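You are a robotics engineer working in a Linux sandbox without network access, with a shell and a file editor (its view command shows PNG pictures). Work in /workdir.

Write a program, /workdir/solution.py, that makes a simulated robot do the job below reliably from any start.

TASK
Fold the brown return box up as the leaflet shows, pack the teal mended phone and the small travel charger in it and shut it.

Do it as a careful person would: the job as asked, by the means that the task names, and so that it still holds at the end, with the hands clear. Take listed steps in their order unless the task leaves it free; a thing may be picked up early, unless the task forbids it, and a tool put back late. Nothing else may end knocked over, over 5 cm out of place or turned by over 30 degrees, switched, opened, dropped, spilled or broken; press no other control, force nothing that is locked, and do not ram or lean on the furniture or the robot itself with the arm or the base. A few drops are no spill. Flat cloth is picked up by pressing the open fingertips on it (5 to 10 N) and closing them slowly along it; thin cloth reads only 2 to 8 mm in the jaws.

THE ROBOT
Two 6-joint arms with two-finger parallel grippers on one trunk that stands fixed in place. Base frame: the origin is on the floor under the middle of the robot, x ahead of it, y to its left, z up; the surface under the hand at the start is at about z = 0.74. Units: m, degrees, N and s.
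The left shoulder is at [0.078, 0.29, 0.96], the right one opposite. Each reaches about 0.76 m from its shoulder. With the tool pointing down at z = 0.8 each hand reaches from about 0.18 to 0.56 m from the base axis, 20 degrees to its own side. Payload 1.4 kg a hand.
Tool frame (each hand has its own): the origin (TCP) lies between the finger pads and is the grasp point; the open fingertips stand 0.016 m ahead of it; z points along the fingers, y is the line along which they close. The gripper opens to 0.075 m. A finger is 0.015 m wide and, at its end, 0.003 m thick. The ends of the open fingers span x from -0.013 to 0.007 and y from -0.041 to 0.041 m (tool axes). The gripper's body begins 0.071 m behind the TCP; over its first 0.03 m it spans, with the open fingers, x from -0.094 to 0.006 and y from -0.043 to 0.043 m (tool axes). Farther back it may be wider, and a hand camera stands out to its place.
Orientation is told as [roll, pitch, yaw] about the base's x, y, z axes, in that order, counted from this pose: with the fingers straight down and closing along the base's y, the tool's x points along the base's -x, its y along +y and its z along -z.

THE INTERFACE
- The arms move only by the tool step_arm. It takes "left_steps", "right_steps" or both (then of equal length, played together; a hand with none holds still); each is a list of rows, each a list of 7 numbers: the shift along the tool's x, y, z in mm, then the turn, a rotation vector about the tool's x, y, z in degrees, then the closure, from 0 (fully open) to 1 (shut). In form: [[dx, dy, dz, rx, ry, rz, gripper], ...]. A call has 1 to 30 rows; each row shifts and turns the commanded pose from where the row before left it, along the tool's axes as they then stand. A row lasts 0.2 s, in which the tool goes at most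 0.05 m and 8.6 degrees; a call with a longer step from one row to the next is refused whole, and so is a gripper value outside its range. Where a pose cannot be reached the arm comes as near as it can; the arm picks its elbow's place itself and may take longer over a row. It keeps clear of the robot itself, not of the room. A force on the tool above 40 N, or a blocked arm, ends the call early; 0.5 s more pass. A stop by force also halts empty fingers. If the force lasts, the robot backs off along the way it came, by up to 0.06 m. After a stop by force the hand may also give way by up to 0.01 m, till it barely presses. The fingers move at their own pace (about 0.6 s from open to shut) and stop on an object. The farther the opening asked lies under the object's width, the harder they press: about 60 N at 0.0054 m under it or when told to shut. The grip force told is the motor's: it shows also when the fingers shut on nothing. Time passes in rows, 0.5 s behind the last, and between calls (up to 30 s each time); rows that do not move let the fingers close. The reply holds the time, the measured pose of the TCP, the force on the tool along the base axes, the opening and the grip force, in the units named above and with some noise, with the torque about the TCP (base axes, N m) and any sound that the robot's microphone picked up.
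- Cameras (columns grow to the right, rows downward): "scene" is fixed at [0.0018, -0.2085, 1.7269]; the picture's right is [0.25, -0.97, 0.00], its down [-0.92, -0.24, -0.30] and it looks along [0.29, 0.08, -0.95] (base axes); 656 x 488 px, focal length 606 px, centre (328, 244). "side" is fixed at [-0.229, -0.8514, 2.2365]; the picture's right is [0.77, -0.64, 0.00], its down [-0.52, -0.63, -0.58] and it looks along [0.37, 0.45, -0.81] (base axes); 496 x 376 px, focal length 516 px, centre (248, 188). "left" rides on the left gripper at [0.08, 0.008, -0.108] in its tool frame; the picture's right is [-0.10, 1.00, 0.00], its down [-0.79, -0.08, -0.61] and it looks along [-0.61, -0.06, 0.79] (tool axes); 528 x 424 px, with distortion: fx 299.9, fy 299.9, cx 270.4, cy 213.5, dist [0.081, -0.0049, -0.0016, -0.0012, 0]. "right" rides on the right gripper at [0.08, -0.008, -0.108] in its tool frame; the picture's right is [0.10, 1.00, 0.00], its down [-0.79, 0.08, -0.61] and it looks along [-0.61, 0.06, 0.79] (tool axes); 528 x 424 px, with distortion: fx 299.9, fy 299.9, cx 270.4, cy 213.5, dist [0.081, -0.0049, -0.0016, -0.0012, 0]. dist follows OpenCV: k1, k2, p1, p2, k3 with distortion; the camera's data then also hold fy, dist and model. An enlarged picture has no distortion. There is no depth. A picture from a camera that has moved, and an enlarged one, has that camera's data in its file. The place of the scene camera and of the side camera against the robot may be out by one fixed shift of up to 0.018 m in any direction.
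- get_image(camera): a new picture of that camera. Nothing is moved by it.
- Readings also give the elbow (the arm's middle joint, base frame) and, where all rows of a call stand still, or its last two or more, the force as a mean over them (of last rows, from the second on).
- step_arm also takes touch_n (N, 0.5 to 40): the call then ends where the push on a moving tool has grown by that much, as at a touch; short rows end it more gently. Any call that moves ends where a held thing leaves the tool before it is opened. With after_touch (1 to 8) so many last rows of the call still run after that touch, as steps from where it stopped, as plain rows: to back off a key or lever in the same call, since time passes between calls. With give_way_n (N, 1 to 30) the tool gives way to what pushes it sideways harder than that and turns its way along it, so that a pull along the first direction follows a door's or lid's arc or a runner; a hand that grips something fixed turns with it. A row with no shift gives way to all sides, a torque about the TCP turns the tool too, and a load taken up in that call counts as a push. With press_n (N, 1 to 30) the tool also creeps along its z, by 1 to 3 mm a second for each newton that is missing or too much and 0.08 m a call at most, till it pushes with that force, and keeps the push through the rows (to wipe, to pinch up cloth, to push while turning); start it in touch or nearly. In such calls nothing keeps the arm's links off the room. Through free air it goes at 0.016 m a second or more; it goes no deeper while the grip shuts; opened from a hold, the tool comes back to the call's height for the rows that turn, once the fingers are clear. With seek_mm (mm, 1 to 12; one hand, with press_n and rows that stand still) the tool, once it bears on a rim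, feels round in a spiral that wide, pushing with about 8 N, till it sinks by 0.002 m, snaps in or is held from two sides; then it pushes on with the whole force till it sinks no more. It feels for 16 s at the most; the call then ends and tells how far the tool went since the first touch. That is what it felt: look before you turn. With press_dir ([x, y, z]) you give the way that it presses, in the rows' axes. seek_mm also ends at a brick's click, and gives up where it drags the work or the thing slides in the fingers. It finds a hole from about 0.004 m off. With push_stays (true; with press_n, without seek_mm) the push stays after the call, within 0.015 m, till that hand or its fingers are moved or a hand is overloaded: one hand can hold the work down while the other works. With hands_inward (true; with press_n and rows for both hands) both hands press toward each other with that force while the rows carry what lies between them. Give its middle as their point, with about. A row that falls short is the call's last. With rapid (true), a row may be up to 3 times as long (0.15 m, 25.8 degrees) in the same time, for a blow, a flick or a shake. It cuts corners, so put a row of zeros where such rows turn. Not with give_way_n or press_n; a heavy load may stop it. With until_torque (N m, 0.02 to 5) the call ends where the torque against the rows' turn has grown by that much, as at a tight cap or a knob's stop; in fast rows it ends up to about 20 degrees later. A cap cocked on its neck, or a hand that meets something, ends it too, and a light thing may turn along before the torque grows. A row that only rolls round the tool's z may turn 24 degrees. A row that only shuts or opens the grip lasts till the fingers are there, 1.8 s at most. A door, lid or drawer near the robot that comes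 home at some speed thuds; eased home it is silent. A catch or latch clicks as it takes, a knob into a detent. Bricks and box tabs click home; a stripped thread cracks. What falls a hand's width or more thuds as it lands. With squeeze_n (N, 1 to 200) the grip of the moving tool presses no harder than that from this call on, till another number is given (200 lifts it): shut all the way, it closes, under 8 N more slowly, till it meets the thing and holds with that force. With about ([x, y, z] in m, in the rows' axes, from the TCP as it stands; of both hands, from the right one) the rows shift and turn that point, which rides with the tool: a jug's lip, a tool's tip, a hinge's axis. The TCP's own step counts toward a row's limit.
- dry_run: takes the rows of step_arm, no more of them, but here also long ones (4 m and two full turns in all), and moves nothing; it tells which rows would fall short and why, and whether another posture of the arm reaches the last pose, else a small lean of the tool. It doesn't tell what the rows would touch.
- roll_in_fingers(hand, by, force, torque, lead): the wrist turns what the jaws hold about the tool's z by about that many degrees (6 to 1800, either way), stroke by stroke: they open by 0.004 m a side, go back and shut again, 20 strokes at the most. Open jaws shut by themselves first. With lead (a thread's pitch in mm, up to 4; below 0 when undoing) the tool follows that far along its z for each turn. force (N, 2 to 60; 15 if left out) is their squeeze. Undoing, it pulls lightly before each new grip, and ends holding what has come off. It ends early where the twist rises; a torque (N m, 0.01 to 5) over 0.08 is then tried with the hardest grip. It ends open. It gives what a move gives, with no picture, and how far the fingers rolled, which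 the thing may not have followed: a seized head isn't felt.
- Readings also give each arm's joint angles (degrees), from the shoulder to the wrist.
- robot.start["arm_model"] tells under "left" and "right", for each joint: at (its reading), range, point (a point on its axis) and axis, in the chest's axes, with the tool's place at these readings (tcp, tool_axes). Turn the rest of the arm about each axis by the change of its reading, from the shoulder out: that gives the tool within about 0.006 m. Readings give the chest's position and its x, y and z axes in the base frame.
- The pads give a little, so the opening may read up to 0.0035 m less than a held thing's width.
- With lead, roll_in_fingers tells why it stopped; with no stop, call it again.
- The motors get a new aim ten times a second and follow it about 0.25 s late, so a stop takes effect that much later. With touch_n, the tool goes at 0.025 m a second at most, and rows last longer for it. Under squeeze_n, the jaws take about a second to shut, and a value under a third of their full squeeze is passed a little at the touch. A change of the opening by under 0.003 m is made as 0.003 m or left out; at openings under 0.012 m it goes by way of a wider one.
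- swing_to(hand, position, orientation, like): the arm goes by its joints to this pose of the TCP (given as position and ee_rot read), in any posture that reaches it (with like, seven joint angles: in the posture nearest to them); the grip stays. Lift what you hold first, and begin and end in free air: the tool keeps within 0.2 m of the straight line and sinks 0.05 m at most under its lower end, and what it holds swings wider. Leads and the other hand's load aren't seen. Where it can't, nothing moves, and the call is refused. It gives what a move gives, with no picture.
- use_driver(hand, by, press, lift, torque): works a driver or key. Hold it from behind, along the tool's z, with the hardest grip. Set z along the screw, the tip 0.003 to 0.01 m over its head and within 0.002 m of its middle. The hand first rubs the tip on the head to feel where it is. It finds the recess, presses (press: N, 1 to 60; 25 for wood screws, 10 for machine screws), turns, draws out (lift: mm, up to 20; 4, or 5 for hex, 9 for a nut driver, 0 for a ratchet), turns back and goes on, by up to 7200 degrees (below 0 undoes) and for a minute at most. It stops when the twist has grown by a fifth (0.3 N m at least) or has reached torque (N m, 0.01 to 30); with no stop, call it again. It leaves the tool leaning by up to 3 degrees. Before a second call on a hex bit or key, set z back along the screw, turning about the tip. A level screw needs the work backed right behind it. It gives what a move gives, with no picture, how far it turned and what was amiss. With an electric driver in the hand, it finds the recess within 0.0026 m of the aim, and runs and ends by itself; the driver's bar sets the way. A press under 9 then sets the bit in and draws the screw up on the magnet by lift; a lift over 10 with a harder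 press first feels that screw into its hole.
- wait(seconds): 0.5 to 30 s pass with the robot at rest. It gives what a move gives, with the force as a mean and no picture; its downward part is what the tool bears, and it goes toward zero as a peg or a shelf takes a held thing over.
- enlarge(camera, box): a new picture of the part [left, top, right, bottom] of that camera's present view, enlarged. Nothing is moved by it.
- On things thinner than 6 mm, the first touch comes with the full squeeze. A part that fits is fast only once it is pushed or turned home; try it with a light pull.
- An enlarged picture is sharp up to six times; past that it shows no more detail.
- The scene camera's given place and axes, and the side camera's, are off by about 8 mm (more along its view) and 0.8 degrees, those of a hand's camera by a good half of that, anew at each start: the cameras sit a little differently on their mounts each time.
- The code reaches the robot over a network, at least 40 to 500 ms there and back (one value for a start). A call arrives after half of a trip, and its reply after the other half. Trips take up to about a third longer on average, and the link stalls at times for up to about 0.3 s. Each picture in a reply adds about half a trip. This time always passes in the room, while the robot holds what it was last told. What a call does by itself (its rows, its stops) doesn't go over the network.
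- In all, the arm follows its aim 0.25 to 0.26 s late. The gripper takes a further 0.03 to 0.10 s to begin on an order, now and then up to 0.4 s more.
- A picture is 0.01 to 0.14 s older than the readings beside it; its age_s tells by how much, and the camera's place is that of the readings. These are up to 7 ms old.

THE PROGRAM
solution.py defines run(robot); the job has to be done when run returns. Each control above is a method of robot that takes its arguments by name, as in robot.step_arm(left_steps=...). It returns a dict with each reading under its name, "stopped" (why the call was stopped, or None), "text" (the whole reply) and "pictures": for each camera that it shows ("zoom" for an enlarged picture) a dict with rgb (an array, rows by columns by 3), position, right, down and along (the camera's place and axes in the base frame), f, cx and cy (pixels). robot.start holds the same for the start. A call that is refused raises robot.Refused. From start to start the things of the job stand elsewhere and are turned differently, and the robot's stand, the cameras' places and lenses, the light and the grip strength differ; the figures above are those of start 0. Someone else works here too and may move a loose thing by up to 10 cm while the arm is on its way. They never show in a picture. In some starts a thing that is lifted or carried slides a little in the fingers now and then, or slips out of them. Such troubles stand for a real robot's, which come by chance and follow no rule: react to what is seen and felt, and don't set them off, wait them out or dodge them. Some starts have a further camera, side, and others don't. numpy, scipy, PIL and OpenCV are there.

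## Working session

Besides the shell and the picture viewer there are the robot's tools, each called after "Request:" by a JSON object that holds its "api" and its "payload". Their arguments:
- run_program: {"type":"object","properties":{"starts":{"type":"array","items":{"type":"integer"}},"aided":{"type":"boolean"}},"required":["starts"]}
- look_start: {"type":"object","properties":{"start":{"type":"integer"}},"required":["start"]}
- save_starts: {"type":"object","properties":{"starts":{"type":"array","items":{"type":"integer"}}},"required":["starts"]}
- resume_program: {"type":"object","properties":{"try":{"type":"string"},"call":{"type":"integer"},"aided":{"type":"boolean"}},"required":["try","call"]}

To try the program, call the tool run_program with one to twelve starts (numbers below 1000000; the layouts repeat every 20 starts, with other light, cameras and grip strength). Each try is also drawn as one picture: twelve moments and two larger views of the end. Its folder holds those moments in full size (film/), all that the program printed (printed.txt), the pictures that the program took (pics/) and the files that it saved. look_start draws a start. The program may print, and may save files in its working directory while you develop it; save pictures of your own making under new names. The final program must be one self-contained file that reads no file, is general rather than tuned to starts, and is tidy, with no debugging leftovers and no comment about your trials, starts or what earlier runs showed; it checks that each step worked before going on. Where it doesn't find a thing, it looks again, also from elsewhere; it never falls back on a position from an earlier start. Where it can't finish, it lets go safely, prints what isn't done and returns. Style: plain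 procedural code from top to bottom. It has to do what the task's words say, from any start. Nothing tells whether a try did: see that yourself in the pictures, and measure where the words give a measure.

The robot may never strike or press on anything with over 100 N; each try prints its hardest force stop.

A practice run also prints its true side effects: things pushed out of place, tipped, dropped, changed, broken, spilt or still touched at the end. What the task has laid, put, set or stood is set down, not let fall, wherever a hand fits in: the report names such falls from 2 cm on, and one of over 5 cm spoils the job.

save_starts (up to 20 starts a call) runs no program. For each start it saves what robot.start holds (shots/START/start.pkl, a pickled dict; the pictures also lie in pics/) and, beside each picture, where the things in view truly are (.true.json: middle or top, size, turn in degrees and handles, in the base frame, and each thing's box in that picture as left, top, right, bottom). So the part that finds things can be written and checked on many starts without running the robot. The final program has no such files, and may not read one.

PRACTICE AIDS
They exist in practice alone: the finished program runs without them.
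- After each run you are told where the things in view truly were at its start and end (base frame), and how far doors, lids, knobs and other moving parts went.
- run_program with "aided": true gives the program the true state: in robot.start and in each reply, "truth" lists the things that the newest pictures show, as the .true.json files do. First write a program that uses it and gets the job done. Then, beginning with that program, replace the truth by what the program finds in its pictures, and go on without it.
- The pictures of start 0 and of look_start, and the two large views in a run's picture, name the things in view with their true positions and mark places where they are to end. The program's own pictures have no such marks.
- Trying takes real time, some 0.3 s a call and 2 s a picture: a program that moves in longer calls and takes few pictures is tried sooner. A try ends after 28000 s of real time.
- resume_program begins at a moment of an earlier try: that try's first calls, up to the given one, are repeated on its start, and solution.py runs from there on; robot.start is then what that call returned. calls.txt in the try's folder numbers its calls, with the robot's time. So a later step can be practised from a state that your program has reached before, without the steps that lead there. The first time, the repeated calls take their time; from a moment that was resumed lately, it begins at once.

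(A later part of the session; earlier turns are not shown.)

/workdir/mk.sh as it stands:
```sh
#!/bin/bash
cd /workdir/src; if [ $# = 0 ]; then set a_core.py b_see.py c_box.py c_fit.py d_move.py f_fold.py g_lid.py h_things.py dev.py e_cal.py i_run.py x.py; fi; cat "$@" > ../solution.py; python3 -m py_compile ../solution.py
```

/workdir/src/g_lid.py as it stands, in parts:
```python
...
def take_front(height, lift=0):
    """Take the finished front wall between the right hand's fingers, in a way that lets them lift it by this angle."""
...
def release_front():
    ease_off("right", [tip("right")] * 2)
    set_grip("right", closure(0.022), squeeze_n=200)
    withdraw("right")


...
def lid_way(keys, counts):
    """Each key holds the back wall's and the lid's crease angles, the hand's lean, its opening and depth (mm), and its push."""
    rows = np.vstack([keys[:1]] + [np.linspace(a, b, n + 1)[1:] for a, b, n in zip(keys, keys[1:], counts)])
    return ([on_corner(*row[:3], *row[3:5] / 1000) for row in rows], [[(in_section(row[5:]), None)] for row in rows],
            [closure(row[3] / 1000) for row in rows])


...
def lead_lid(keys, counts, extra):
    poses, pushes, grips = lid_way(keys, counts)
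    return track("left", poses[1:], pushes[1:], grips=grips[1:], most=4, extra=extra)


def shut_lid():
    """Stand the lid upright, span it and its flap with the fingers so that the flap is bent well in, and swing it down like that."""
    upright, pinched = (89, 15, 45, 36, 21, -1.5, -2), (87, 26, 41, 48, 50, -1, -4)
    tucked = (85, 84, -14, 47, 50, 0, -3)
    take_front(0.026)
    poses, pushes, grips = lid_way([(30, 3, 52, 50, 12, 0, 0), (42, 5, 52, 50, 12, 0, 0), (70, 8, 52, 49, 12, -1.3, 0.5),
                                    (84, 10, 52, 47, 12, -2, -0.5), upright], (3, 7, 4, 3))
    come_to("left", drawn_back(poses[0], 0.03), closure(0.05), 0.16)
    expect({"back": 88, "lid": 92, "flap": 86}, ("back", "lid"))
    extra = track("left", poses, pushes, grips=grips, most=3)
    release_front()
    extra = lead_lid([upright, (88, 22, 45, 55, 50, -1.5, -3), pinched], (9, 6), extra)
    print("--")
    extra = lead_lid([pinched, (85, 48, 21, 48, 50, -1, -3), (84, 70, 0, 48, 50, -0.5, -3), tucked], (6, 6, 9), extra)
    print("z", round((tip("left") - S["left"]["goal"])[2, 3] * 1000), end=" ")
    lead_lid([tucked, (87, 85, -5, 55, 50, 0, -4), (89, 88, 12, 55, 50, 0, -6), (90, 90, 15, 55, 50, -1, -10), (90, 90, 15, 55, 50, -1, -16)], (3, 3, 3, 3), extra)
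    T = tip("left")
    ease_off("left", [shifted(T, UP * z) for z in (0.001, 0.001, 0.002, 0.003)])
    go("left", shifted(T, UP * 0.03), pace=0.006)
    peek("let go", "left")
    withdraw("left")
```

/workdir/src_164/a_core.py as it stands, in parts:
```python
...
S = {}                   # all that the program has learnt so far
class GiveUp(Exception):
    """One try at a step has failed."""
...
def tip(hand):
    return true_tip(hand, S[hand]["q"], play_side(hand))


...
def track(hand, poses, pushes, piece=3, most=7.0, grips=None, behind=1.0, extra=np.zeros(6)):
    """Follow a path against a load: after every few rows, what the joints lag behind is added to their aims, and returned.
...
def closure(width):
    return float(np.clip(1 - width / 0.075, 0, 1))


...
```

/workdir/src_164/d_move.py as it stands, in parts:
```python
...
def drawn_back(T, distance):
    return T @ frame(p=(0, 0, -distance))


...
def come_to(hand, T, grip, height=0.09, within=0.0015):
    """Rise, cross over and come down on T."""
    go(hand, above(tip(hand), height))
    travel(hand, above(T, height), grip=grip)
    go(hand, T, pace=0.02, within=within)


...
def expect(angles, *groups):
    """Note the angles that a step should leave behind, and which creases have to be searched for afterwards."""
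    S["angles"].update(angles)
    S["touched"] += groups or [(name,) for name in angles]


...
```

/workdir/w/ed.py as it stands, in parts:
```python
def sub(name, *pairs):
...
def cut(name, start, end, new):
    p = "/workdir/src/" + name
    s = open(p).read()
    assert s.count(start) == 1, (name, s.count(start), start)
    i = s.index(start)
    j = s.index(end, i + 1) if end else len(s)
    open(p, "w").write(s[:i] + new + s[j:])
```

```bash
cd /workdir; head -7 runs/169_start52/printed.txt
```

```text
w50 g1 [  3.  152.1 112.9] [-7.  -1.8  1.6] F [0.6 3.  0.4] box+2+0+0t1 back 53, lid 11, flap 63
w50 g0 [ 13.4 130.5 131. ] [ 3.4  0.1 -2.2] F [1.6 1.3 0.4] box+2+1+0t1 back 59, lid 10, flap 62
w50 g0 [ 10.6 101.8 149.5] [ 0.6 -1.2  0.6] F [ 1.3  1.1 -0.7] box+2+1+0t1 back 62, lid 8, flap 59
w50 g0 [ 10.   72.  158.8] [ 0.  -1.9  1.1] F [ 2.6  3.  -0.5] box+2+1+0t1 back 74, lid 10, flap 59
w47 g0 [  9.8  44.3 159.3] [-0.2 -1.6 -0.3] F [ 2.   1.4 -1. ] box+2+1+0t1 back 84, lid 12, flap 59
w36 g0 [  6.9  29.8 141.2] [-3.1  1.  -1.6] F [2.2 1.1 1.5] box+2+1+0t1 back 90, lid 14, flap 63
w42 g1 [ 10.4  26.2 135.6] [ 0.4 -0.1  0.7] F [-0.4  1.2  2.4] box+2+1+0t0 back 91, lid 14, flap 71
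```

```bash
cd /workdir; cat > w/e1.py <<'E'
from ed import *
sub("g_lid.py",("(87, 26, 41, 48, 50, -1, -4)","(86, 26, 41, 46, 50, -0.5, -4)"),
("(85, 84, -14, 47, 50, 0, -3)","(85, 84, -15, 44, 50, 0, -3)"),
("(85, 48, 21, 48, 50, -1, -3), (84, 70, 0, 48, 50, -0.5, -3)","(84, 49, 20, 46, 50, 0, -3), (84, 70, -1, 45, 50, 0, -3)"),
("(87, 85, -5, 55, 50, 0, -4), (89, 88, 12, 55, 50, 0, -6), (90, 90, 15, 55, 50, -1, -10), (90, 90, 15, 55, 50, -1, -16)",
 "(87, 85, -5, 52, 48, -0.5, -4), (89, 88, 12, 52, 46, -0.5, -6), (90, 90, 15, 52, 44, -1, -10), (90, 90, 15, 52, 44, -1, -16)"))
E
PYTHONPATH=w python3 w/e1.py; ./mk.sh
```

```text
(no output)
```

Request:
{"api": "resume_program", "payload": {"try": "164_start52", "call": 846, "aided": true}}

```text
start 52: the program ran to its end; ended at 1246 s after 70 calls; force stops 0; side effects: none; picture: runs/170_start52/film.png
truly, at the start (base frame, m): brown return box middle [0.494, 0.263, 0.747], turned -73.0 degrees; teal mended phone middle [0.45, -0.063, 0.754], turned -55.0 degrees; brown return box inside top [0.496, 0.263, 0.749], turned -73.0 degrees; small travel charger middle [0.311, -0.119, 0.757], turned -175.0 degrees; brown return box left front ear middle [0.386, 0.335, 0.747], turned to 0.0 degrees (shut 90.0, open 0.0); brown return box left side middle [0.465, 0.359, 0.747], turned to -0.0 degrees (shut 90.0, open 0.0); brown return box left back ear middle [0.542, 0.383, 0.747], turned to 0.0 degrees (shut 90.0, open 0.0); brown return box inner wall middle [0.373, 0.226, 0.747], turned to 0.0 degrees (shut 90.0, open 0.0); brown return box wall top middle [0.395, 0.232, 0.747], turned to 0.0 degrees (shut 90.0, open 0.0); brown return box front wall middle [0.416, 0.239, 0.747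], turned to -0.0 degrees (shut 90.0, open 0.0)
truly, at the end (base frame, m): brown return box middle [0.339, 0.147, 0.747], turned -5.0 degrees; teal mended phone middle [0.341, 0.167, 0.757], turned 175.0 degrees; brown return box inside top [0.339, 0.149, 0.749], turned -5.0 degrees; small travel charger middle [0.325, 0.123, 0.76], turned 175.0 degrees; brown return box left back ear middle [0.285, 0.211, 0.767], turned to 89.2 degrees (shut 90.0, open 0.0); brown return box back wall middle [0.345, 0.209, 0.767], turned to 86.9 degrees (shut 90.0, open 0.0); brown return box left lid wing middle [0.263, 0.16, 0.77], turned to 91.1 degrees (shut 90.0, open 0.0); brown return box left side middle [0.258, 0.155, 0.767], turned to 89.6 degrees (shut 90.0, open 0.0); brown return box lid middle [0.34, 0.154, 0.784], turned to 95.3 degrees (shut 90.0, open 0.0); brown return box right back ear middle [0.403, 0.2, 0.767], turned to 89.3 degrees (shut 90.0, open 0.0); brown return box left front ear middle [0.276, 0.094, 0.767], turned to 89.5 degrees (shut 90.0, open 0.0); brown return box right lid wing middle [0.416, 0.145, 0.77], turned to 90.0 degrees (shut 90.0, open 0.0); brown return box wall top middle [0.333, 0.089, 0.787], turned to 78.8 degrees (shut 90.0, open 0.0); brown return box right side middle [0.42, 0.139, 0.767], turned to 89.7 degrees (shut 90.0, open 0.0); brown return box lid flap middle [0.334, 0.097, 0.767], turned to 84.1 degrees (shut 90.0, open 0.0); brown return box inner wall middle [0.334, 0.093, 0.769], turned to 99.9 degrees (shut 90.0, open 0.0)
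truly, parts that move: brown return box left front ear turns from 90 (shut) to 0 (open) degrees: 0 at the start, 0 to 89.5 on the way, 89.5 at the end; brown return box left side turns from 90 (shut) to 0 (open) degrees: -0 at the start, -0 to 89.6 on the way, 89.6 at the end; brown return box left back ear turns from 90 (shut) to 0 (open) degrees: 0 at the start, 0 to 90.5 on the way, 89.2 at the end; brown return box inner wall turns from 90 (shut) to 0 (open) degrees: 0 at the start, 0 to 101.5 on the way, 99.9 at the end; brown return box wall top turns from 90 (shut) to 0 (open) degrees: 0 at the start, 0 to 79.4 on the way, 78.8 at the end; brown return box front wall turns from 90 (shut) to 0 (open) degrees: -0 at the start, -0 to 89.6 on the way, 89.4 at the end; brown return box lid flap turns from 90 (shut) to 0 (open) degrees: 59.1 at the start, 59.1 to 111.3 on the way, 84.1 at the end; brown return box left lid wing turns from 90 (shut) to 0 (open) degrees: 92.9 at the start, 91.1 to 92.9 on the way, 91.1 at the end
w50 g1 [  4.  152.  113.7] [-6.  -1.9  2.5] F [0.1 2.6 0.1] box+2+0+0t0 lid 11, flap 64
w50 g0 [ 12.4 131.  131.3] [ 2.4  0.6 -1.9] F [1.9 2.  0.6] box+2+0+0t0 back 58, lid 10, flap 62
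w50 g0 [ 10.9 101.1 148.5] [ 0.9 -1.9 -0.4] F [ 1.7  1.9 -0.4] box+2+0+0t0 back 62, lid 8, flap 59
w50 g0 [ 10.4  72.5 158. ] [ 0.4 -1.4  0.3] F [ 2.   1.4 -0.8] box+2+0+0t0 back 73, lid 10, flap 59
w47 g0 [  8.3  44.3 159.8] [-1.7 -1.6  0.2] F [ 1.2  1.8 -0.1] box+2+0+0t0 back 84, lid 12, flap 59
w36 g0 [  7.  28. 142.] [-3.  -0.8 -0.8] F [1.6 1.1 1.2] box+2+0+0t0 back 90, lid 14, flap 61
w42 g1 [ 11.5  27.3 135.4] [1.5 1.1 0.5] F [-0.6  0.1  3. ] box+2+0+0t0 back 90, lid 14, flap 73
w47 g2 [ 11.8  25.1 128. ] [1.8 0.7 0.8] F [-1.   0.8  3. ] box+2+0+0t0 back 91, lid 15, flap 84
w56 g3 [ 11.7  23.8 118.9] [ 1.7  0.6 -0.7] F [-0.2  2.4  3.4] box+2+0+0t0 back 91, lid 16, flap 94
w51 g1 [ 12.1  23.8 116.5] [ 2.1 -0.1 -0.4] F [ 1.9 -0.5  2.1] box+2+0+0t0 back 91, lid 18, flap 102
w48 g1 [ 12.1  23.4 115.3] [ 2.1 -1.2  0.9] F [2.8 0.1 2.7] box+2+0+0t0 back 91, lid 19, flap 107
--
w48 g1 [ 12.1  10.4 108.6] [ 2.1 -1.7  2.8] F [ 2.2 -0.1  4. ] box+2+0+0t0 back 91, lid 28, flap 106
w48 g2 [11.9 -1.4 99.1] [ 1.9 -2.9  4.1] F [-0.2 -1.8  2.6] box+2+0+0t0 back 91, lid 38, flap 106
w45 g2 [ 12.  -11.5  85.5] [ 2.  -4.   3.1] F [-1.8 -0.1  4. ] box+2+0+0t0 back 90, lid 50, flap 111
w45 g2 [ 11.9 -15.1  68.7] [ 1.9 -1.1  0.4] F [-1.1 -1.1  4.2] box+2+0+0t0 back 83, lid 71, flap 110
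w45 g2 [ 11.7 -18.   61.9] [ 1.7 -1.7  0.5] F [-1.4 -0.7  4.4] box+2+0+0t0 back 84, lid 75, flap 110
w45 g2 [ 11.3 -20.1  55. ] [ 1.3 -2.1  0.6] F [-0.2 -0.6  3.9] box+2+0+0t0 back 85, lid 79, flap 110
w45 g2 [ 11.1 -22.3  46.8] [ 1.1 -3.1 -0.5] F [-0.6 -1.8  4.3] box+2+0+0t0 back 86, lid 84, flap 109
z 0 w52 g0 [  4.6 -10.   42.3] [-5.4 17.9 -5.4] F [ 2.5 -1.2  2.4] box-5+17+0t0 back 86, lid 88, flap 89
w52 g1 [  4.1 -12.6  41.8] [-5.9 18.9 -7.9] F [1.8 0.2 2.7] box-5+17+0t0 back 88, lid 93, flap 87
w52 g0 [  1.5 -19.7  40.9] [-8.5 14.3 -6.6] F [ 0.5  2.6 13.3] box-5+16+0t0 back 91, lid 93, flap 88
w52 g0 [  1.2 -19.6  40.6] [-8.8 14.4 -7. ] F [ 1.8  4.3 18.9] box-5+16+0t0 back 91, lid 92, flap 88
let go l[  0 -20  69] w52 F[ 0  1 -2] box-5+16+0t0 | bk 87, Lwing 91, lid 95, flap 84, Rwing 90 
end box-5+16+0t0 | bk 87, Lwing 91, lid 95, flap 84, Rwing 90
```

```bash
cd /workdir; cat > w/e1.py <<'E'
from ed import *
cut("g_lid.py","def shut_lid():","    T = tip(\"left\")\n    ease_off",'''def shut_lid():
    """Stand the lid upright, span it and its flap with the fingers so that the flap is bent well in, and swing it down like that."""
    upright, low = (89, 15, 45, 36, 21, -1.5, -2), (84, 70, -1, 45, 50, 0, -3)
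    take_front(0.026)
    poses, pushes, grips = lid_way([(30, 3, 52, 50, 12, 0, 0), (42, 5, 52, 50, 12, 0, 0), (70, 8, 52, 49, 12, -1.3, 0.5),
                                    (84, 10, 52, 47, 12, -2, -0.5), upright], (3, 7, 4, 3))
    come_to("left", drawn_back(poses[0], 0.03), closure(0.05), 0.16)
    expect({"back": 88, "lid": 92, "flap": 86}, ("back", "lid"))
    extra = track("left", poses, pushes, grips=grips, most=3)
    release_front()
    extra = lead_lid([upright, (88, 22, 45, 55, 50, -1.5, -3), (86, 26, 41, 45, 50, -0.5, -4), (84, 49, 20, 45, 50, 0, -3), low],
                     (9, 6, 6, 6), extra)
    for width in (45, 40, 35):
        tucked = (85, 84, -15, width, 50, 0, -3)
        extra = lead_lid([low, (84, 74, -5, width, 50, 0, -3), tucked], (3, 6), extra)
        print("z", round((tip("left") - S["left"]["goal"])[2, 3] * 1000), end=" ")  # dev
        if (tip("left") - S["left"]["goal"])[2, 3] < 0.006:
            break
        extra = lead_lid([tucked, low], (6,), np.zeros(6))
    else:
        raise GiveUp("the flap does not go in")
    lead_lid([tucked, (87, 85, -5, 52, 48, -0.5, -4), (89, 88, 12, 52, 46, -0.5, -6), (90, 90, 15, 52, 44, -1, -10),
              (90, 90, 15, 52, 44, -1, -14)], (3, 3, 3, 3), extra)
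''')
E
PYTHONPATH=w python3 w/e1.py; cat src/f_fold.py
```

```text
# ---------------------------------------------------------------- the steps of the leaflet

def slide_path(start, end, about):
    """Box poses from one to the other, turning about a point of the box; the lid never sweeps across the board's middle."""
    turn = yaw_of(end) - yaw_of(start)
    a, b = carry(start, about), carry(end, about)
    n = int(max(abs(turn) / (4 * DEG), norm(b - a) / 0.008)) + 1
    return [frame(rz(yaw_of(start) + t * turn), a + t * (b - a)) @ frame(p=-np.asarray(about)) for t in np.linspace(0, 1, n + 1)]


def side_station(side):
    """Where the box lies along the board's left edge, with this side on the board and the other jutting over the edge."""
    return station(-90, 0.38, 0.06, 0.07) if side == "right" else station(90, 0.42, 0.1, 0.07)


def drag_by_slot(goal):
    """Slide one fingertip over the card till it drops into a slot, and draw the flat blank along by it."""
    width = 0.05
    sweep = [(-0.051, 0.006), (-0.051, 0.003)] + [(v, 0.001) for v in (-0.051, -0.051)] + [(v, 0) for v in np.linspace(-0.052, -0.064, 9)]
    lead = frame(rz(np.clip(yaw_of(goal) - yaw_of(S["box"]), -7 * DEG, 7 * DEG)), (0, -0.0556, 0)) @ frame(p=(0, 0.0556, 0))
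    way = slide_path(S["box"] @ frame(p=(0, -0.006, 0)), goal @ lead, (0, 0.04, 0))

    def plan(slot, camera, roll):
        R = tool((0, np.sin(roll), -np.cos(roll)), (camera, 0, 0))
        hold = frame(R, np.sign(roll) * np.array([0, np.cos(roll), np.sin(roll)]) * (width / 2 + 0.0012))
        return [S["box"] @ frame(p=(slot, v, z)) @ hold for v, z in sweep] + [B @ frame(p=(slot, -0.0556, -0.002)) @ hold for B in way]

    poses = best_of("left", (plan(slot, camera, roll * DEG) for roll in (8, -8, 15, -15, 22, -22) for slot in (0.045, -0.045) for camera in (1, -1)))
    come_to("left", poses[0], closure(width), within=0.001)
    pushes = [[(in_section(force), None)] for force in [(0, 0), (0, -1), (0, -2)] + [(-1.5, -2.5)] * 9]
    track("left", poses[1:len(sweep)], pushes, most=3)
    peek("slot", "left")
    S["box"] = goal
    drag = poses[len(sweep):]
    pushes = [[(2 * unit((B - A)[:3, 3]) - UP * 3, None)] for A, B in zip(poses[len(sweep) - 1:], drag)]
    track("left", drag, pushes, piece=len(drag), most=3, behind=0.005)
    unpin("left")
    withdraw("left")


def wall_holds():
    """Ways to hold the walls that stand by their faces, in the box's axes."""
    for side, s in SIDES.items():
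        name = side + " side"
        if S["angles"][name] > 45:
            rearward = 10 if S["angles"]["back"] > 20 else 18
            for lean in {max(S["angles"][name], 72), max(S["angles"][name], 84), 92}:
                down = -(flat_crease(name) @ frame(ry(-lean * DEG)))[:3, 0]
                for camera, aside, along in ((1, 0, -0.005), (-1, 0, -0.005), (-1, 18, -0.005), (1, rearward, -0.005), (1, rearward, 0.018)):
                    yield frame(rx(-camera * aside * DEG) @ tool(down, (0, camera, 0)), carry(placed(name, np.eye(4)), (s * 0.1035, along, 0)))
    if S["angles"]["inner"] > 75:
        for way in (0, 180):
            for aside in (0, 15, 30):
                yield frame(leaning(way, aside, way), (0, -0.0581, 0.02))


def slide_box(goal, width=0.032):
    """Take the box by a standing wall and slide it toward the goal, as far as one hold allows."""
    way = slide_path(S["box"], goal, (0, 0, 0))
    options = []
    for hand in HANDS:
        for hold in wall_holds():
            poses = [drawn_back(way[0] @ hold, 0.035)] + [B @ hold for B in way]
            slacks = np.minimum.accumulate([slack(hand, T) for T in poses])
            count = (slacks > 5).sum()
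            if count > 2:
                options.append((count, min(slacks[count - 1], 25) - 12 * (hold[1, 3] > 0), hand, poses[:count]))
    for _, _, hand, poses in sorted(options, key=lambda o: o[:2], reverse=True):
        if is_clear(hand, poses):
            break
    else:
        raise GiveUp("no hand can take hold of the box")
    come_to(hand, poses[0], closure(width), 0.15)
    go(hand, poses[1], pace=0.012, within=0.0015)
    set_grip(hand, 1.0, rows=5, squeeze_n=25)
    S["box"] = way[len(poses) - 2]
    lifted = [shifted(T, UP * 0.007) for T in poses[1:]]
    for i in range(0, len(lifted), 6):
        follow(hand, lifted[i:i + 6])
        S["lag"] = max(S.get("lag", 0), norm((tip(hand) - S[hand]["goal"])[:3, 3]))
        if norm((tip(hand) - S[hand]["goal"])[:3, 3]) > 0.016 or S[hand]["width"] < 0.0008:
            raise GiveUp("the box does not come along")
    print("lag", round(S.pop("lag") * 1000), end=" ")
    follow(hand, line(lifted[-1], poses[-1], 0.003), rest=2)
    settle(hand, within=0.004)
    set_grip(hand, closure(width - 0.005), rows=3, squeeze_n=200)
    go(hand, drawn_back(tip(hand), 0.04), pace=0.012)
    withdraw(hand)


def is_at(goal, within, turn):
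    off = inv(goal) @ S["box"]
    return norm(off[:2, 3]) < within and abs(yaw_of(off)) < turn * DEG


def bring_box(goal, within=0.008, turn=4):
    until("move the box", lambda: is_at(goal, within, turn), lambda: slide_box(goal), 5)


def station(yaw, x, beyond, inside):
    """A pose of the box on the board: its turn, the x that suits the arms best, the least that its middle must lie
    beyond the board's near edge, and how far it lies inside the left edge."""
    return shifted(S["edge"] @ frame(rz(yaw * DEG), (max(x, S["near"] + beyond) - 0.4, -inside, 0)), UP * CARD / 2)


def tip_up(point, R):
    """Press what juts over the board's edge down to the table, so that the blank's other end rises."""
    T = touching(R, point, -UP)
    come_to("left", shifted(T, UP * 0.005), 1.0)
    follow("left", [shifted(T, -UP * z) for z in (-0.002, 0, 0.002, 0.004, 0.006, 0.007)], [[(-UP * f, None)] for f in (0, 0, 1, 2, 3, 4)], rest=2)


def under_side(name, R, floor):
    """The way on which shut fingertips come under a side's edge and down on the floor there (m from the board's top)."""
    steps = ((0.055, 0.004), (0.044, 0.001), (0.031, 0.001)) if floor else ((0.061, 0.004), (0.046, 0.0035), (0.031, 0.003))
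    return [touching(R, carry(crease(name), (r, 0, floor + z - CARD / 2)), -UP) for r, z in steps + ((0.031, -0.001),)]


def slip_under(hand, way):
    come_to(hand, way[0], 1.0)
    go(hand, way[1], way[2], pace=0.005)
    follow(hand, [way[3]] * 2, [[(-UP * f, None)] for f in (2, 4)], rest=1)


def prying(H, anchor, lean, width):
    """The right hand's pose, leaning away from the crease H, with its lower fingertip on the board at the anchor (all in mm)."""
    out = heading(H[:3, 0])
    R = rot(np.cross(UP, H[:3, 0]) * lean * DEG) @ leaning(out - 90, np.interp(lean, (26, 50), (25, 12)), out - 90)
    across = H[:3, :3] @ (-np.cos(lean * DEG), 0, np.sin(lean * DEG))
    return shifted(touching(R, carry(H, (anchor / 1000, 0, -CARD / 2)), -UP), across * width / 2000)


def pry(H, anchor, leans, widths, force):
    """Stand one fingertip on the board beside a crease, push the panel over by opening the hand, and shut it again."""
    poses = [prying(H, anchor, lean, width) for lean, width in zip(leans, widths)]
    pushes = [[(-UP * force - H[:3, 0] * min(3, width / 5), prying(H, anchor, lean, 0)[:3, 3])] for lean, width in zip(leans, widths)]
    grips = [closure(width / 1000) for width in widths]
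    follow("right", poses[:1] * 3, [[(-UP * force * share, None)] for share in (0.4, 0.7, 1)], rest=1)
    polar("right", H, "anchored")
    follow("right", poses[1:], pushes[1:], grips[1:], rest=2)
    polar("right", H, f"pried {S['right']['width'] * 1000:.0f} " + str(np.int32(np.round((tip("right") - poses[-1])[:3, 3] @ H[:3, :3] * 1000))))
    follow("right", poses[-2::-1], [[(-UP * 5, point)] for (_, point), in pushes[-2::-1]], grips[-2::-1], rest=1)
    ease_off("right", [shifted(poses[0], UP * z) for z in (0, 0.001, 0.002)])
    polar("right", H, "shut")


def raise_inner_side(side):
    """Tip the blank over the board's edge, so that the right hand gets under the side that lies on the board.
    A first stroke breaks the crease; the second goes far past upright, since the card springs back."""
    name, far = side + " side", other(side) + " side"
    H = crease(name)
    out, flat = heading(H[:3, 0]), S["angles"][name] < 20
    if flat:
        tip_up(carry(crease(far), (-0.009 if S["angles"][far] > 20 else 0.031, 0, CARD / 2)), leaning(out + 180, 5, out - 90))
        peek("tipped", "left")
    slip_under("right", under_side(name, prying(H, 31, 50, 0)[:3, :3], 0))
    peek("under", "right")
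    if flat:
        unpin("left")
    pin("left", carry(H, (-0.075, 0, CARD / 2)), leans_of("left", out + 180, (40, 30)), 22, H[:3, 0] * 4)
    pinned = tip("left")
    expect({name: 74}, (name,))
    pry(shifted(H, -H[:3, 0] * 0.001), 31, [50] * 9, np.linspace(0, 34, 9), 6)
    H = shifted(H, H[:3, 0] * ((tip("left") - pinned)[:3, 3] @ H[:3, 0] - 0.001))
    go("right", shifted(prying(H, 19, 50, 0), UP * 0.002), pace=0.004, within=0.0015)
    widths = np.linspace(0, 45, 14)
    pry(H, 19, np.interp(widths, (26, 45), (50, 26)), widths, 10)
    print("c", round((tip("left") - pinned)[:3, 3] @ H[:3, 0] * 1000), end=" ")
    go("right", drawn_back(tip("right"), 0.05), pace=0.012)
    unpin("left")
    for hand in HANDS:
        withdraw(hand)


def raise_outer_side(side):
    """The side that juts over the board's edge has room beneath it for the left hand's fingertips."""
    name = side + " side"
    H = crease(name)
    out, floor = heading(H[:3, 0]), -0.006 * (S["angles"][name] < 20)
    leans = (leaning(out + off, 54, out + off + 90) for off in (0, 10, 20, 30))
    way = best_of("left", (under_side(name, R, floor) + panel_way(H, R, 0.0395, 143, 58)[0] for R in leans), 12)
    pin("right", carry(H, (-0.08, -0.025 * np.sign(H[0, 1]), CARD / 2)), leans_of("right", out + 180, (42, 48)), 22, H[:3, 0] * 4)
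    slip_under("left", way)
    peek("under", "left", "right")
    expect({}, (name,))
    fold_panel("left", name, shifted(H, -H[:3, 0] * 0.001), way[0][:3, :3], 0.0395, 143)
    unpin("right")
    for hand in HANDS:
        withdraw(hand)


def fold_ear(side, end):
    """Sweep an ear round into the box with one finger, and pinch it against its side with the other, since it springs back."""
    name, wall = f"{side} {end} ear", side + " side"
    peak = 168 if end == "back" else 155
    angles = np.r_[np.arange(min(S["angles"][name], 50) - 16, peak - 2, 6), peak, peak, peak]
    widths = np.interp(angles, (0, 70, 105, 150, 168), (0.014, 0.05, 0.05, 0.028, 0.0105))
    out, rear = crease(wall)[:3, 0], heading(S["box"][:3, 1])
    hinges = [crease(name, angles={wall: np.interp(a, (0, 40), (S["angles"][wall], 80))}) for a in angles]
    normals = [(H @ frame(ry(-a * DEG)))[:3, 2] for H, a in zip(hinges, angles)]

    def plan(lean, turn):
        poses = []
        for H, angle, width in zip(hinges, angles, widths):
            R = rot(np.cross(UP, out) * np.interp(angle, (30, 100), (lean, min(lean, 8))) * DEG)
            R = R @ leaning(rear, 32 if end == "back" else 20, rear + turn)
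            radius = np.interp(angle, (40, 100), (0.037, 0.033))
            (T,), _ = arc(H, R, [angle], radius, -np.sign(H[2, 1]) * 0.002, np.interp(angle, (120, 168), (0.012, 0)))
            poses.append(shifted(T, R[:, 1] * np.sign(R[:, 1] @ out) * (width / 2 + 0.0012)))
        return [above(T, 0.009) for T in [shifted(poses[0], normals[0] * (-0.014, -0.014, 0))] + poses]

    start, *poses = best_of("left", (plan(lean, turn) for lean in (18, 10, 2, -6) for turn in (0, 15)))
    come_to("left", start, closure(widths[0]), 0.075, 0.003)
    peek(name + " start", "left", "right")
    pushes = [[(n * np.interp(a, (-5, 15, 130, 165), (0, 2, 2, 0)), None)] for a, n in zip(angles, normals)]
    expect({name: 0.54 * peak}, (name,), (wall,))
    track("left", poses, pushes, most=3, grips=[closure(w) for w in widths], behind=0.01)
    peek(name + " peak", "left")
    back = np.nonzero(angles > 0.54 * peak - 12)[0][-4::-1]
    follow("left", [poses[i] for i in back], grip=[closure(w) for w in widths[back]])
    go("left", above(tip("left"), 0.06), pace=0.01)


def open_ears():
    return [(side, end) for end, least in (("back", 82), ("front", 71)) for side in SIDES if S["angles"][f"{side} {end} ear"] < least]


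def fold_ears():
    ears = open_ears()
    for end, v in (("back", -82), ("front", -125)):
        sides = [side for side in SIDES if (side, end) in ears]
        if sides:
            pin("right", spot(0, v, 1.4), leans_of("right", heading(-S["box"][:3, 1]), (48, 55)), 20)
            for side in sides:
                fold_ear(side, end)
            withdraw("left")
            unpin("right")
    withdraw("right")


def side_hold(name, angle, lean=35, along=0.027):
    """The left hand's pose when it holds a side at this angle, leaning toward the lid."""
    P = crease(name) @ frame(ry(-angle * DEG))
    back = S["box"][:3, 1]
    fingers = -P[:3, 0] * np.cos(lean * DEG) - back * np.sin(lean * DEG)
    return frame(tool(fingers, back), P[:3, 3] + P[:3, 0] * 0.019 + back * along)


def hold_upright(name, leans):
    """Take a side between the left hand's fingers and hold it upright."""
    def plan(first, lean):
        holds = [side_hold(name, angle, lean) for angle in np.linspace(max(S["angles"][name], first), 91, 5)]
        return [shifted(drawn_back(holds[0], 0.014), crease(name)[:3, :3] @ (0.008, 0, 0.03))] + holds

    poses = best_of("left", (plan(first, lean) for first in (74, 78, 82) for lean in leans))
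    come_to("left", poses[0], closure(0.03), within=0.002)
    go("left", poses[1], pace=0.012, within=0.0015)
    set_grip("left", 1.0, rows=5, squeeze_n=40)
    follow("left", poses[2:], rest=2)
    settle("left")
    S["held"] = poses[-1]


def let_go():
    """Take the load off the left hand, open it and draw it back."""
    ease_off("left", [tip("left")] * 3)
    set_grip("left", closure(0.026))
    go("left", drawn_back(tip("left"), 0.045), pace=0.012)


def on_inner_wall(front, top, inner, radius):
    """A point (v, z in mm) of the inner wall at these crease angles, and the normal of the wall's inner face."""
    angles = np.cumsum([front, top, inner]) * DEG
    point = np.array([-61.6, 0]) + np.array([39.1, 7, radius]) @ np.c_[-np.cos(angles), np.sin(angles)]
    return point, np.array([np.sin(angles[2]), np.cos(angles[2])])


def at_front(point, lean, offset=0.0, along=-30):
    """The right hand's pose, leaning outward, with the spot between its fingertips offset (mm) from this point."""
    out = heading(-S["box"][:3, 1])
    R = rot(np.cross(UP, toward(out)) * lean * DEG) @ leaning(out - 90, S["aside"], out - 90)
    across = S["box"][:3, :3] @ (0, np.cos(lean * DEG), np.sin(lean * DEG))
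    return frame(R, spot(along, *point) + across * offset / 1000)


def in_section(vector):
    return S["box"][:3, :3] @ (0, *vector)


def lift_by_side(pitch):
    """With the left hand on a side, tilt the box so that its front (pitch below 0) or its lid comes off the board."""
    pivot = frame(S["box"][:3, :3], spot(0, -150 * np.sign(pitch)))
    go("left", pivot @ frame(rx(pitch * DEG)) @ inv(pivot) @ S["held"], pace=0.005, within=0.002)


def bear_down(force=12):
    way = line(tip("left"), S["held"], 0.005)
    follow("left", way + way[-1:] * 4, [[(-UP * f, None)] for f in np.r_[np.zeros(len(way)), np.arange(1, 5) * force / 4]], rest=1)


def astride(keys, counts):
    """The right hand's way with its inner fingertip on the inner wall and the other outside the front wall.
    Each key holds the three crease angles, the tip's radius (mm), and the hand's lean and opening (mm)."""
    rows = np.vstack([keys[:1]] + [np.linspace(a, b, n + 1)[1:] for a, b, n in zip(keys, keys[1:], counts)])
    poses, pushes = [], []
    for *state, radius, lean, width in rows:
        point, normal = on_inner_wall(*state, radius)
        poses.append(at_front(point - normal * 2.2, lean, -width / 2 - 1))
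        pushes.append([(in_section(normal) * 2.4, at_front(point - normal * 2.2, lean)[:3, 3])])
    return poses, pushes, [closure(row[5] / 1000) for row in rows]


def raise_front():
    """Push the front wall up against the held side's edge, and bend its top in over the ears."""
    S["aside"] = 15
    while S["aside"] < 30 and joint_slack("right", at_front((-53, 20), 0)) < 18:
        S["aside"] += 7.5
    print("aside", S["aside"], end=" ")
    lift_by_side(-5)
    low = 2 + 5 * np.sin(S["aside"] * DEG)
    come_to("right", at_front((-170, low + 2), 52), 1.0)
    go("right", at_front((-130, low), 52), pace=0.006)
    peek("under", "right")
    bear_down()
    poses, pushes, grips = astride([(8, 0, 0, 22, 52, 0), (48, 5, 5, 20, 50, 0), (80, 6, 5, 19, 42, 44), (90, 6, 5, 19, 38, 44)], (9, 8, 3))
    track("right", poses, pushes, grips=grips, most=4)


def bend_top():
    S["box"] = shifted(S["box"], S["box"][:3, 1] * ((tip("left") - S["held"])[:3, 3] @ S["box"][:3, 1]))
    poses, pushes, _ = astride([(91, 6, 5, 19, 38, 44), (91, 16, 12, 19, 33, 44), (91, 58, 12, 19, 14, 44), (90, 72, 13, 19, 11, 44)], (3, 9, 3))
    S["push"] = 2.4 + turn_by_force("right", poses, pushes, 1.1, 11.6)


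def roll_front():
    """Press the wall's top down over the ears, and squeeze the inner wall against the outer one."""
    poses, pushes, _ = astride([(90, 72, 13, 19, 11, 44), (90, 84, 14, 20, 10, 44)], (3,))
    turn_by_force("right", poses, pushes, S["push"] - 2.4, 15.6)
    ease_off("left", [tip("left")] * 2)
    go("left", shifted(tip("left"), -S["box"][:3, 0] * 0.012), pace=0.01)
    go("left", drawn_back(tip("left"), 0.06))
    peek("capped", "right")
    ckpt("capped")
    slope_down()


def slope_down():
    poses, pushes, grips = astride([(90, 86, 14, 20, 10, 44), (90, 94, 14, 21, 6, 31)], (3,))
    follow("right", poses[1:], [[(unit(way) * S["push"], point)] for (way, point), in pushes[1:]], grips[1:])
    low = at_front((-49, 3 + 6 * np.sin(S["aside"] * DEG)), 0)
    for force in (3, 6, 10, 15):
        way = line(tip("right"), low, 0.003)
        follow("right", way, [[(-UP * f, None)] for f in np.linspace(S["push"], force, len(way) + 1)[1:]], rest=1)
        if tip("right")[2, 3] < low[2, 3] + 0.002:
            break
    peek("sloped", "right")
    ease_off("right", [frame(low[:3, :3], (*tip("right")[:2, 3], low[2, 3]))] * 2)
    for force in (25, 35, 45, 60):
        set_grip("right", 1.0, rows=8, squeeze_n=force)
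        peek(f"squeeze {force} {S['right']['width'] * 1000:.1f}", "right")
        if S["right"]["width"] < 0.0105:
            break
        set_grip("right", closure(S["right"]["width"] + 0.004), squeeze_n=force)
    else:
        raise GiveUp("the inner wall does not go down")
    set_grip("right", closure(0.013), rows=4, squeeze_n=15)
    set_grip("right", 1.0, rows=6, squeeze_n=15)
    peek("squeezed", "right")


LOCKED = {"front": 90, "top": 89, "inner": 91, "left side": 89, "right side": 89, "left front ear": 90, "right front ear": 90}


def press_on_ridge(T, held):
    """Bear down on the wall's top, by turns with the hand that holds the wall, till the tabs click or the fingers slide off."""
    way = line(tip("left"), T, 0.003)
    follow("left", way + [T] * 3, [[(-UP * f, None)] for f in np.r_[np.zeros(len(way) - 1), 2, 4, 6, 8]], rest=1)
    stages, loads = [{hand: S[hand]["aim"] for hand in HANDS}], {hand: S[hand]["load"] for hand in HANDS}
    peek("press on", "left", "right")
    for hand, force in (("left", 14), ("left", 19), ("left", 24), ("right", 7), ("left", 28), ("right", 13), ("left", 31), ("right", 18)):
        if tip("left")[2, 3] < T[2, 3] - 0.013 or S["clicks"] >= 2:
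            break
        follow(hand, [T if hand == "left" else held] * 2, [[(-UP * force, None)]] * 2, rest=1)
        stages.append({hand: S[hand]["aim"] for hand in HANDS})
    peek("snag0", "left", "right")
    print("p", len(stages) - 1, end=" ")
    slid_off = tip("left")[2, 3] < T[2, 3] - 0.013
    send({hand: [stage[hand] for stage in stages[::-1]] for hand in HANDS})
    for hand in HANDS:
        S[hand]["load"] = loads[hand]
    ease_off("left", [tip("left")] * 2)
    return slid_off


def press_tabs_home():
    """While the right hand keeps the double wall shut, the left presses on its top till the tabs click into the slots.
    Its fingers are a little apart, so that the wall's inner edge finds its place between them."""
    off = 0.0
    for _ in range(5):
        if S["clicks"]:
            return
        held = tip("right")
        along = unit(np.cross(held[:3, 1], UP))
        along *= np.sign(along @ S["box"][:3, 0])
        inward = np.cross(UP, along)
        ridge = held[:3, 3] + along * ((S["box"][:3, 3] - held[:3, 3]) @ along + 0.056) + inward * off
        T = frame(leaning(heading(along) + 89, 48, heading(along) + 170), (*ridge[:2], BOARD_Z + 0.0405))
        go("left", above(shifted(tip("left"), inward * 0.02), 0.085))
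        travel("left", above(shifted(T, inward * 0.07), 0.085), grip=closure(0.006))
        go("left", shifted(T, UP * 0.012), pace=0.015, within=0.0015)
        try:
            off += -0.003 if press_on_ridge(T, held) else 0.0025
        except GiveUp:
            off -= 0.001
        go("left", shifted(tip("left"), UP * 0.012 + inward * 0.003), shifted(tip("left"), inward * 0.075 + UP * 0.04), pace=0.01)
        peek("snag1", "left", "right")


def push_side(name, along=0.044):
    """Push a side upright from outside with the left hand's shut fingers."""
    H = crease(name)
    back = heading(S["box"][:3, 1])
    sense = np.sign(H[:3, 1] @ S["box"][:3, 1])
    angles = np.r_[np.arange(50, 93, 6), 92, 92]
    poses = best_of("left", (arc(H, leaning(back, lean, camera), angles, 0.029, sense * along, 0.012)[0]
                             for lean in (44, 36) for camera in (back, back + 20, back + 45)))
    aside = S["box"][:3, 1] * 0.03
    go("left", above(shifted(tip("left"), aside), 0.075))
    travel("left", above(shifted(poses[0], aside), 0.075), grip=1.0)
    go("left", above(poses[0], 0.05), poses[0], pace=0.02, within=0.003)
    track("left", poses, [[(-H[:3, 0] * np.interp(a, (65, 80, 92), (0, 1.5, 1.5)), None)] for a in angles], most=2)


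def fold_front():
    S["clicks"] = 0
    expect({}, ("front", "top", "inner"), *((f"{side} {part}",) for side in SIDES for part in ("side", "front ear")))
    hold_upright("right side", (35, 30))
    raise_front()
    ckpt("upright")
    finish_front()


def finish_front():
    bend_top()
    peek("raised", "right")
    let_go()
    push_side("left side")
    peek("pushed", "right")
    ckpt("pushed")
    roll_front()
    ckpt("squeezed")
    lock_front()


def lock_front():
    try:
        press_tabs_home()
    finally:
        S["angles"].update(LOCKED)
        if S["clicks"]:
            S["caught"], S["touched"] = set(LOCKED), []
    withdraw("left")
    release_front()


def press_front_again():
    """Take the double wall between the right hand's fingers once more, and press its tabs home."""
    expect({}, ("front",))
    come_to("right", at_front((-56.5, 8), 0), closure(0.03))
    set_grip("right", 1.0, rows=6, squeeze_n=20)
    lock_front()
```

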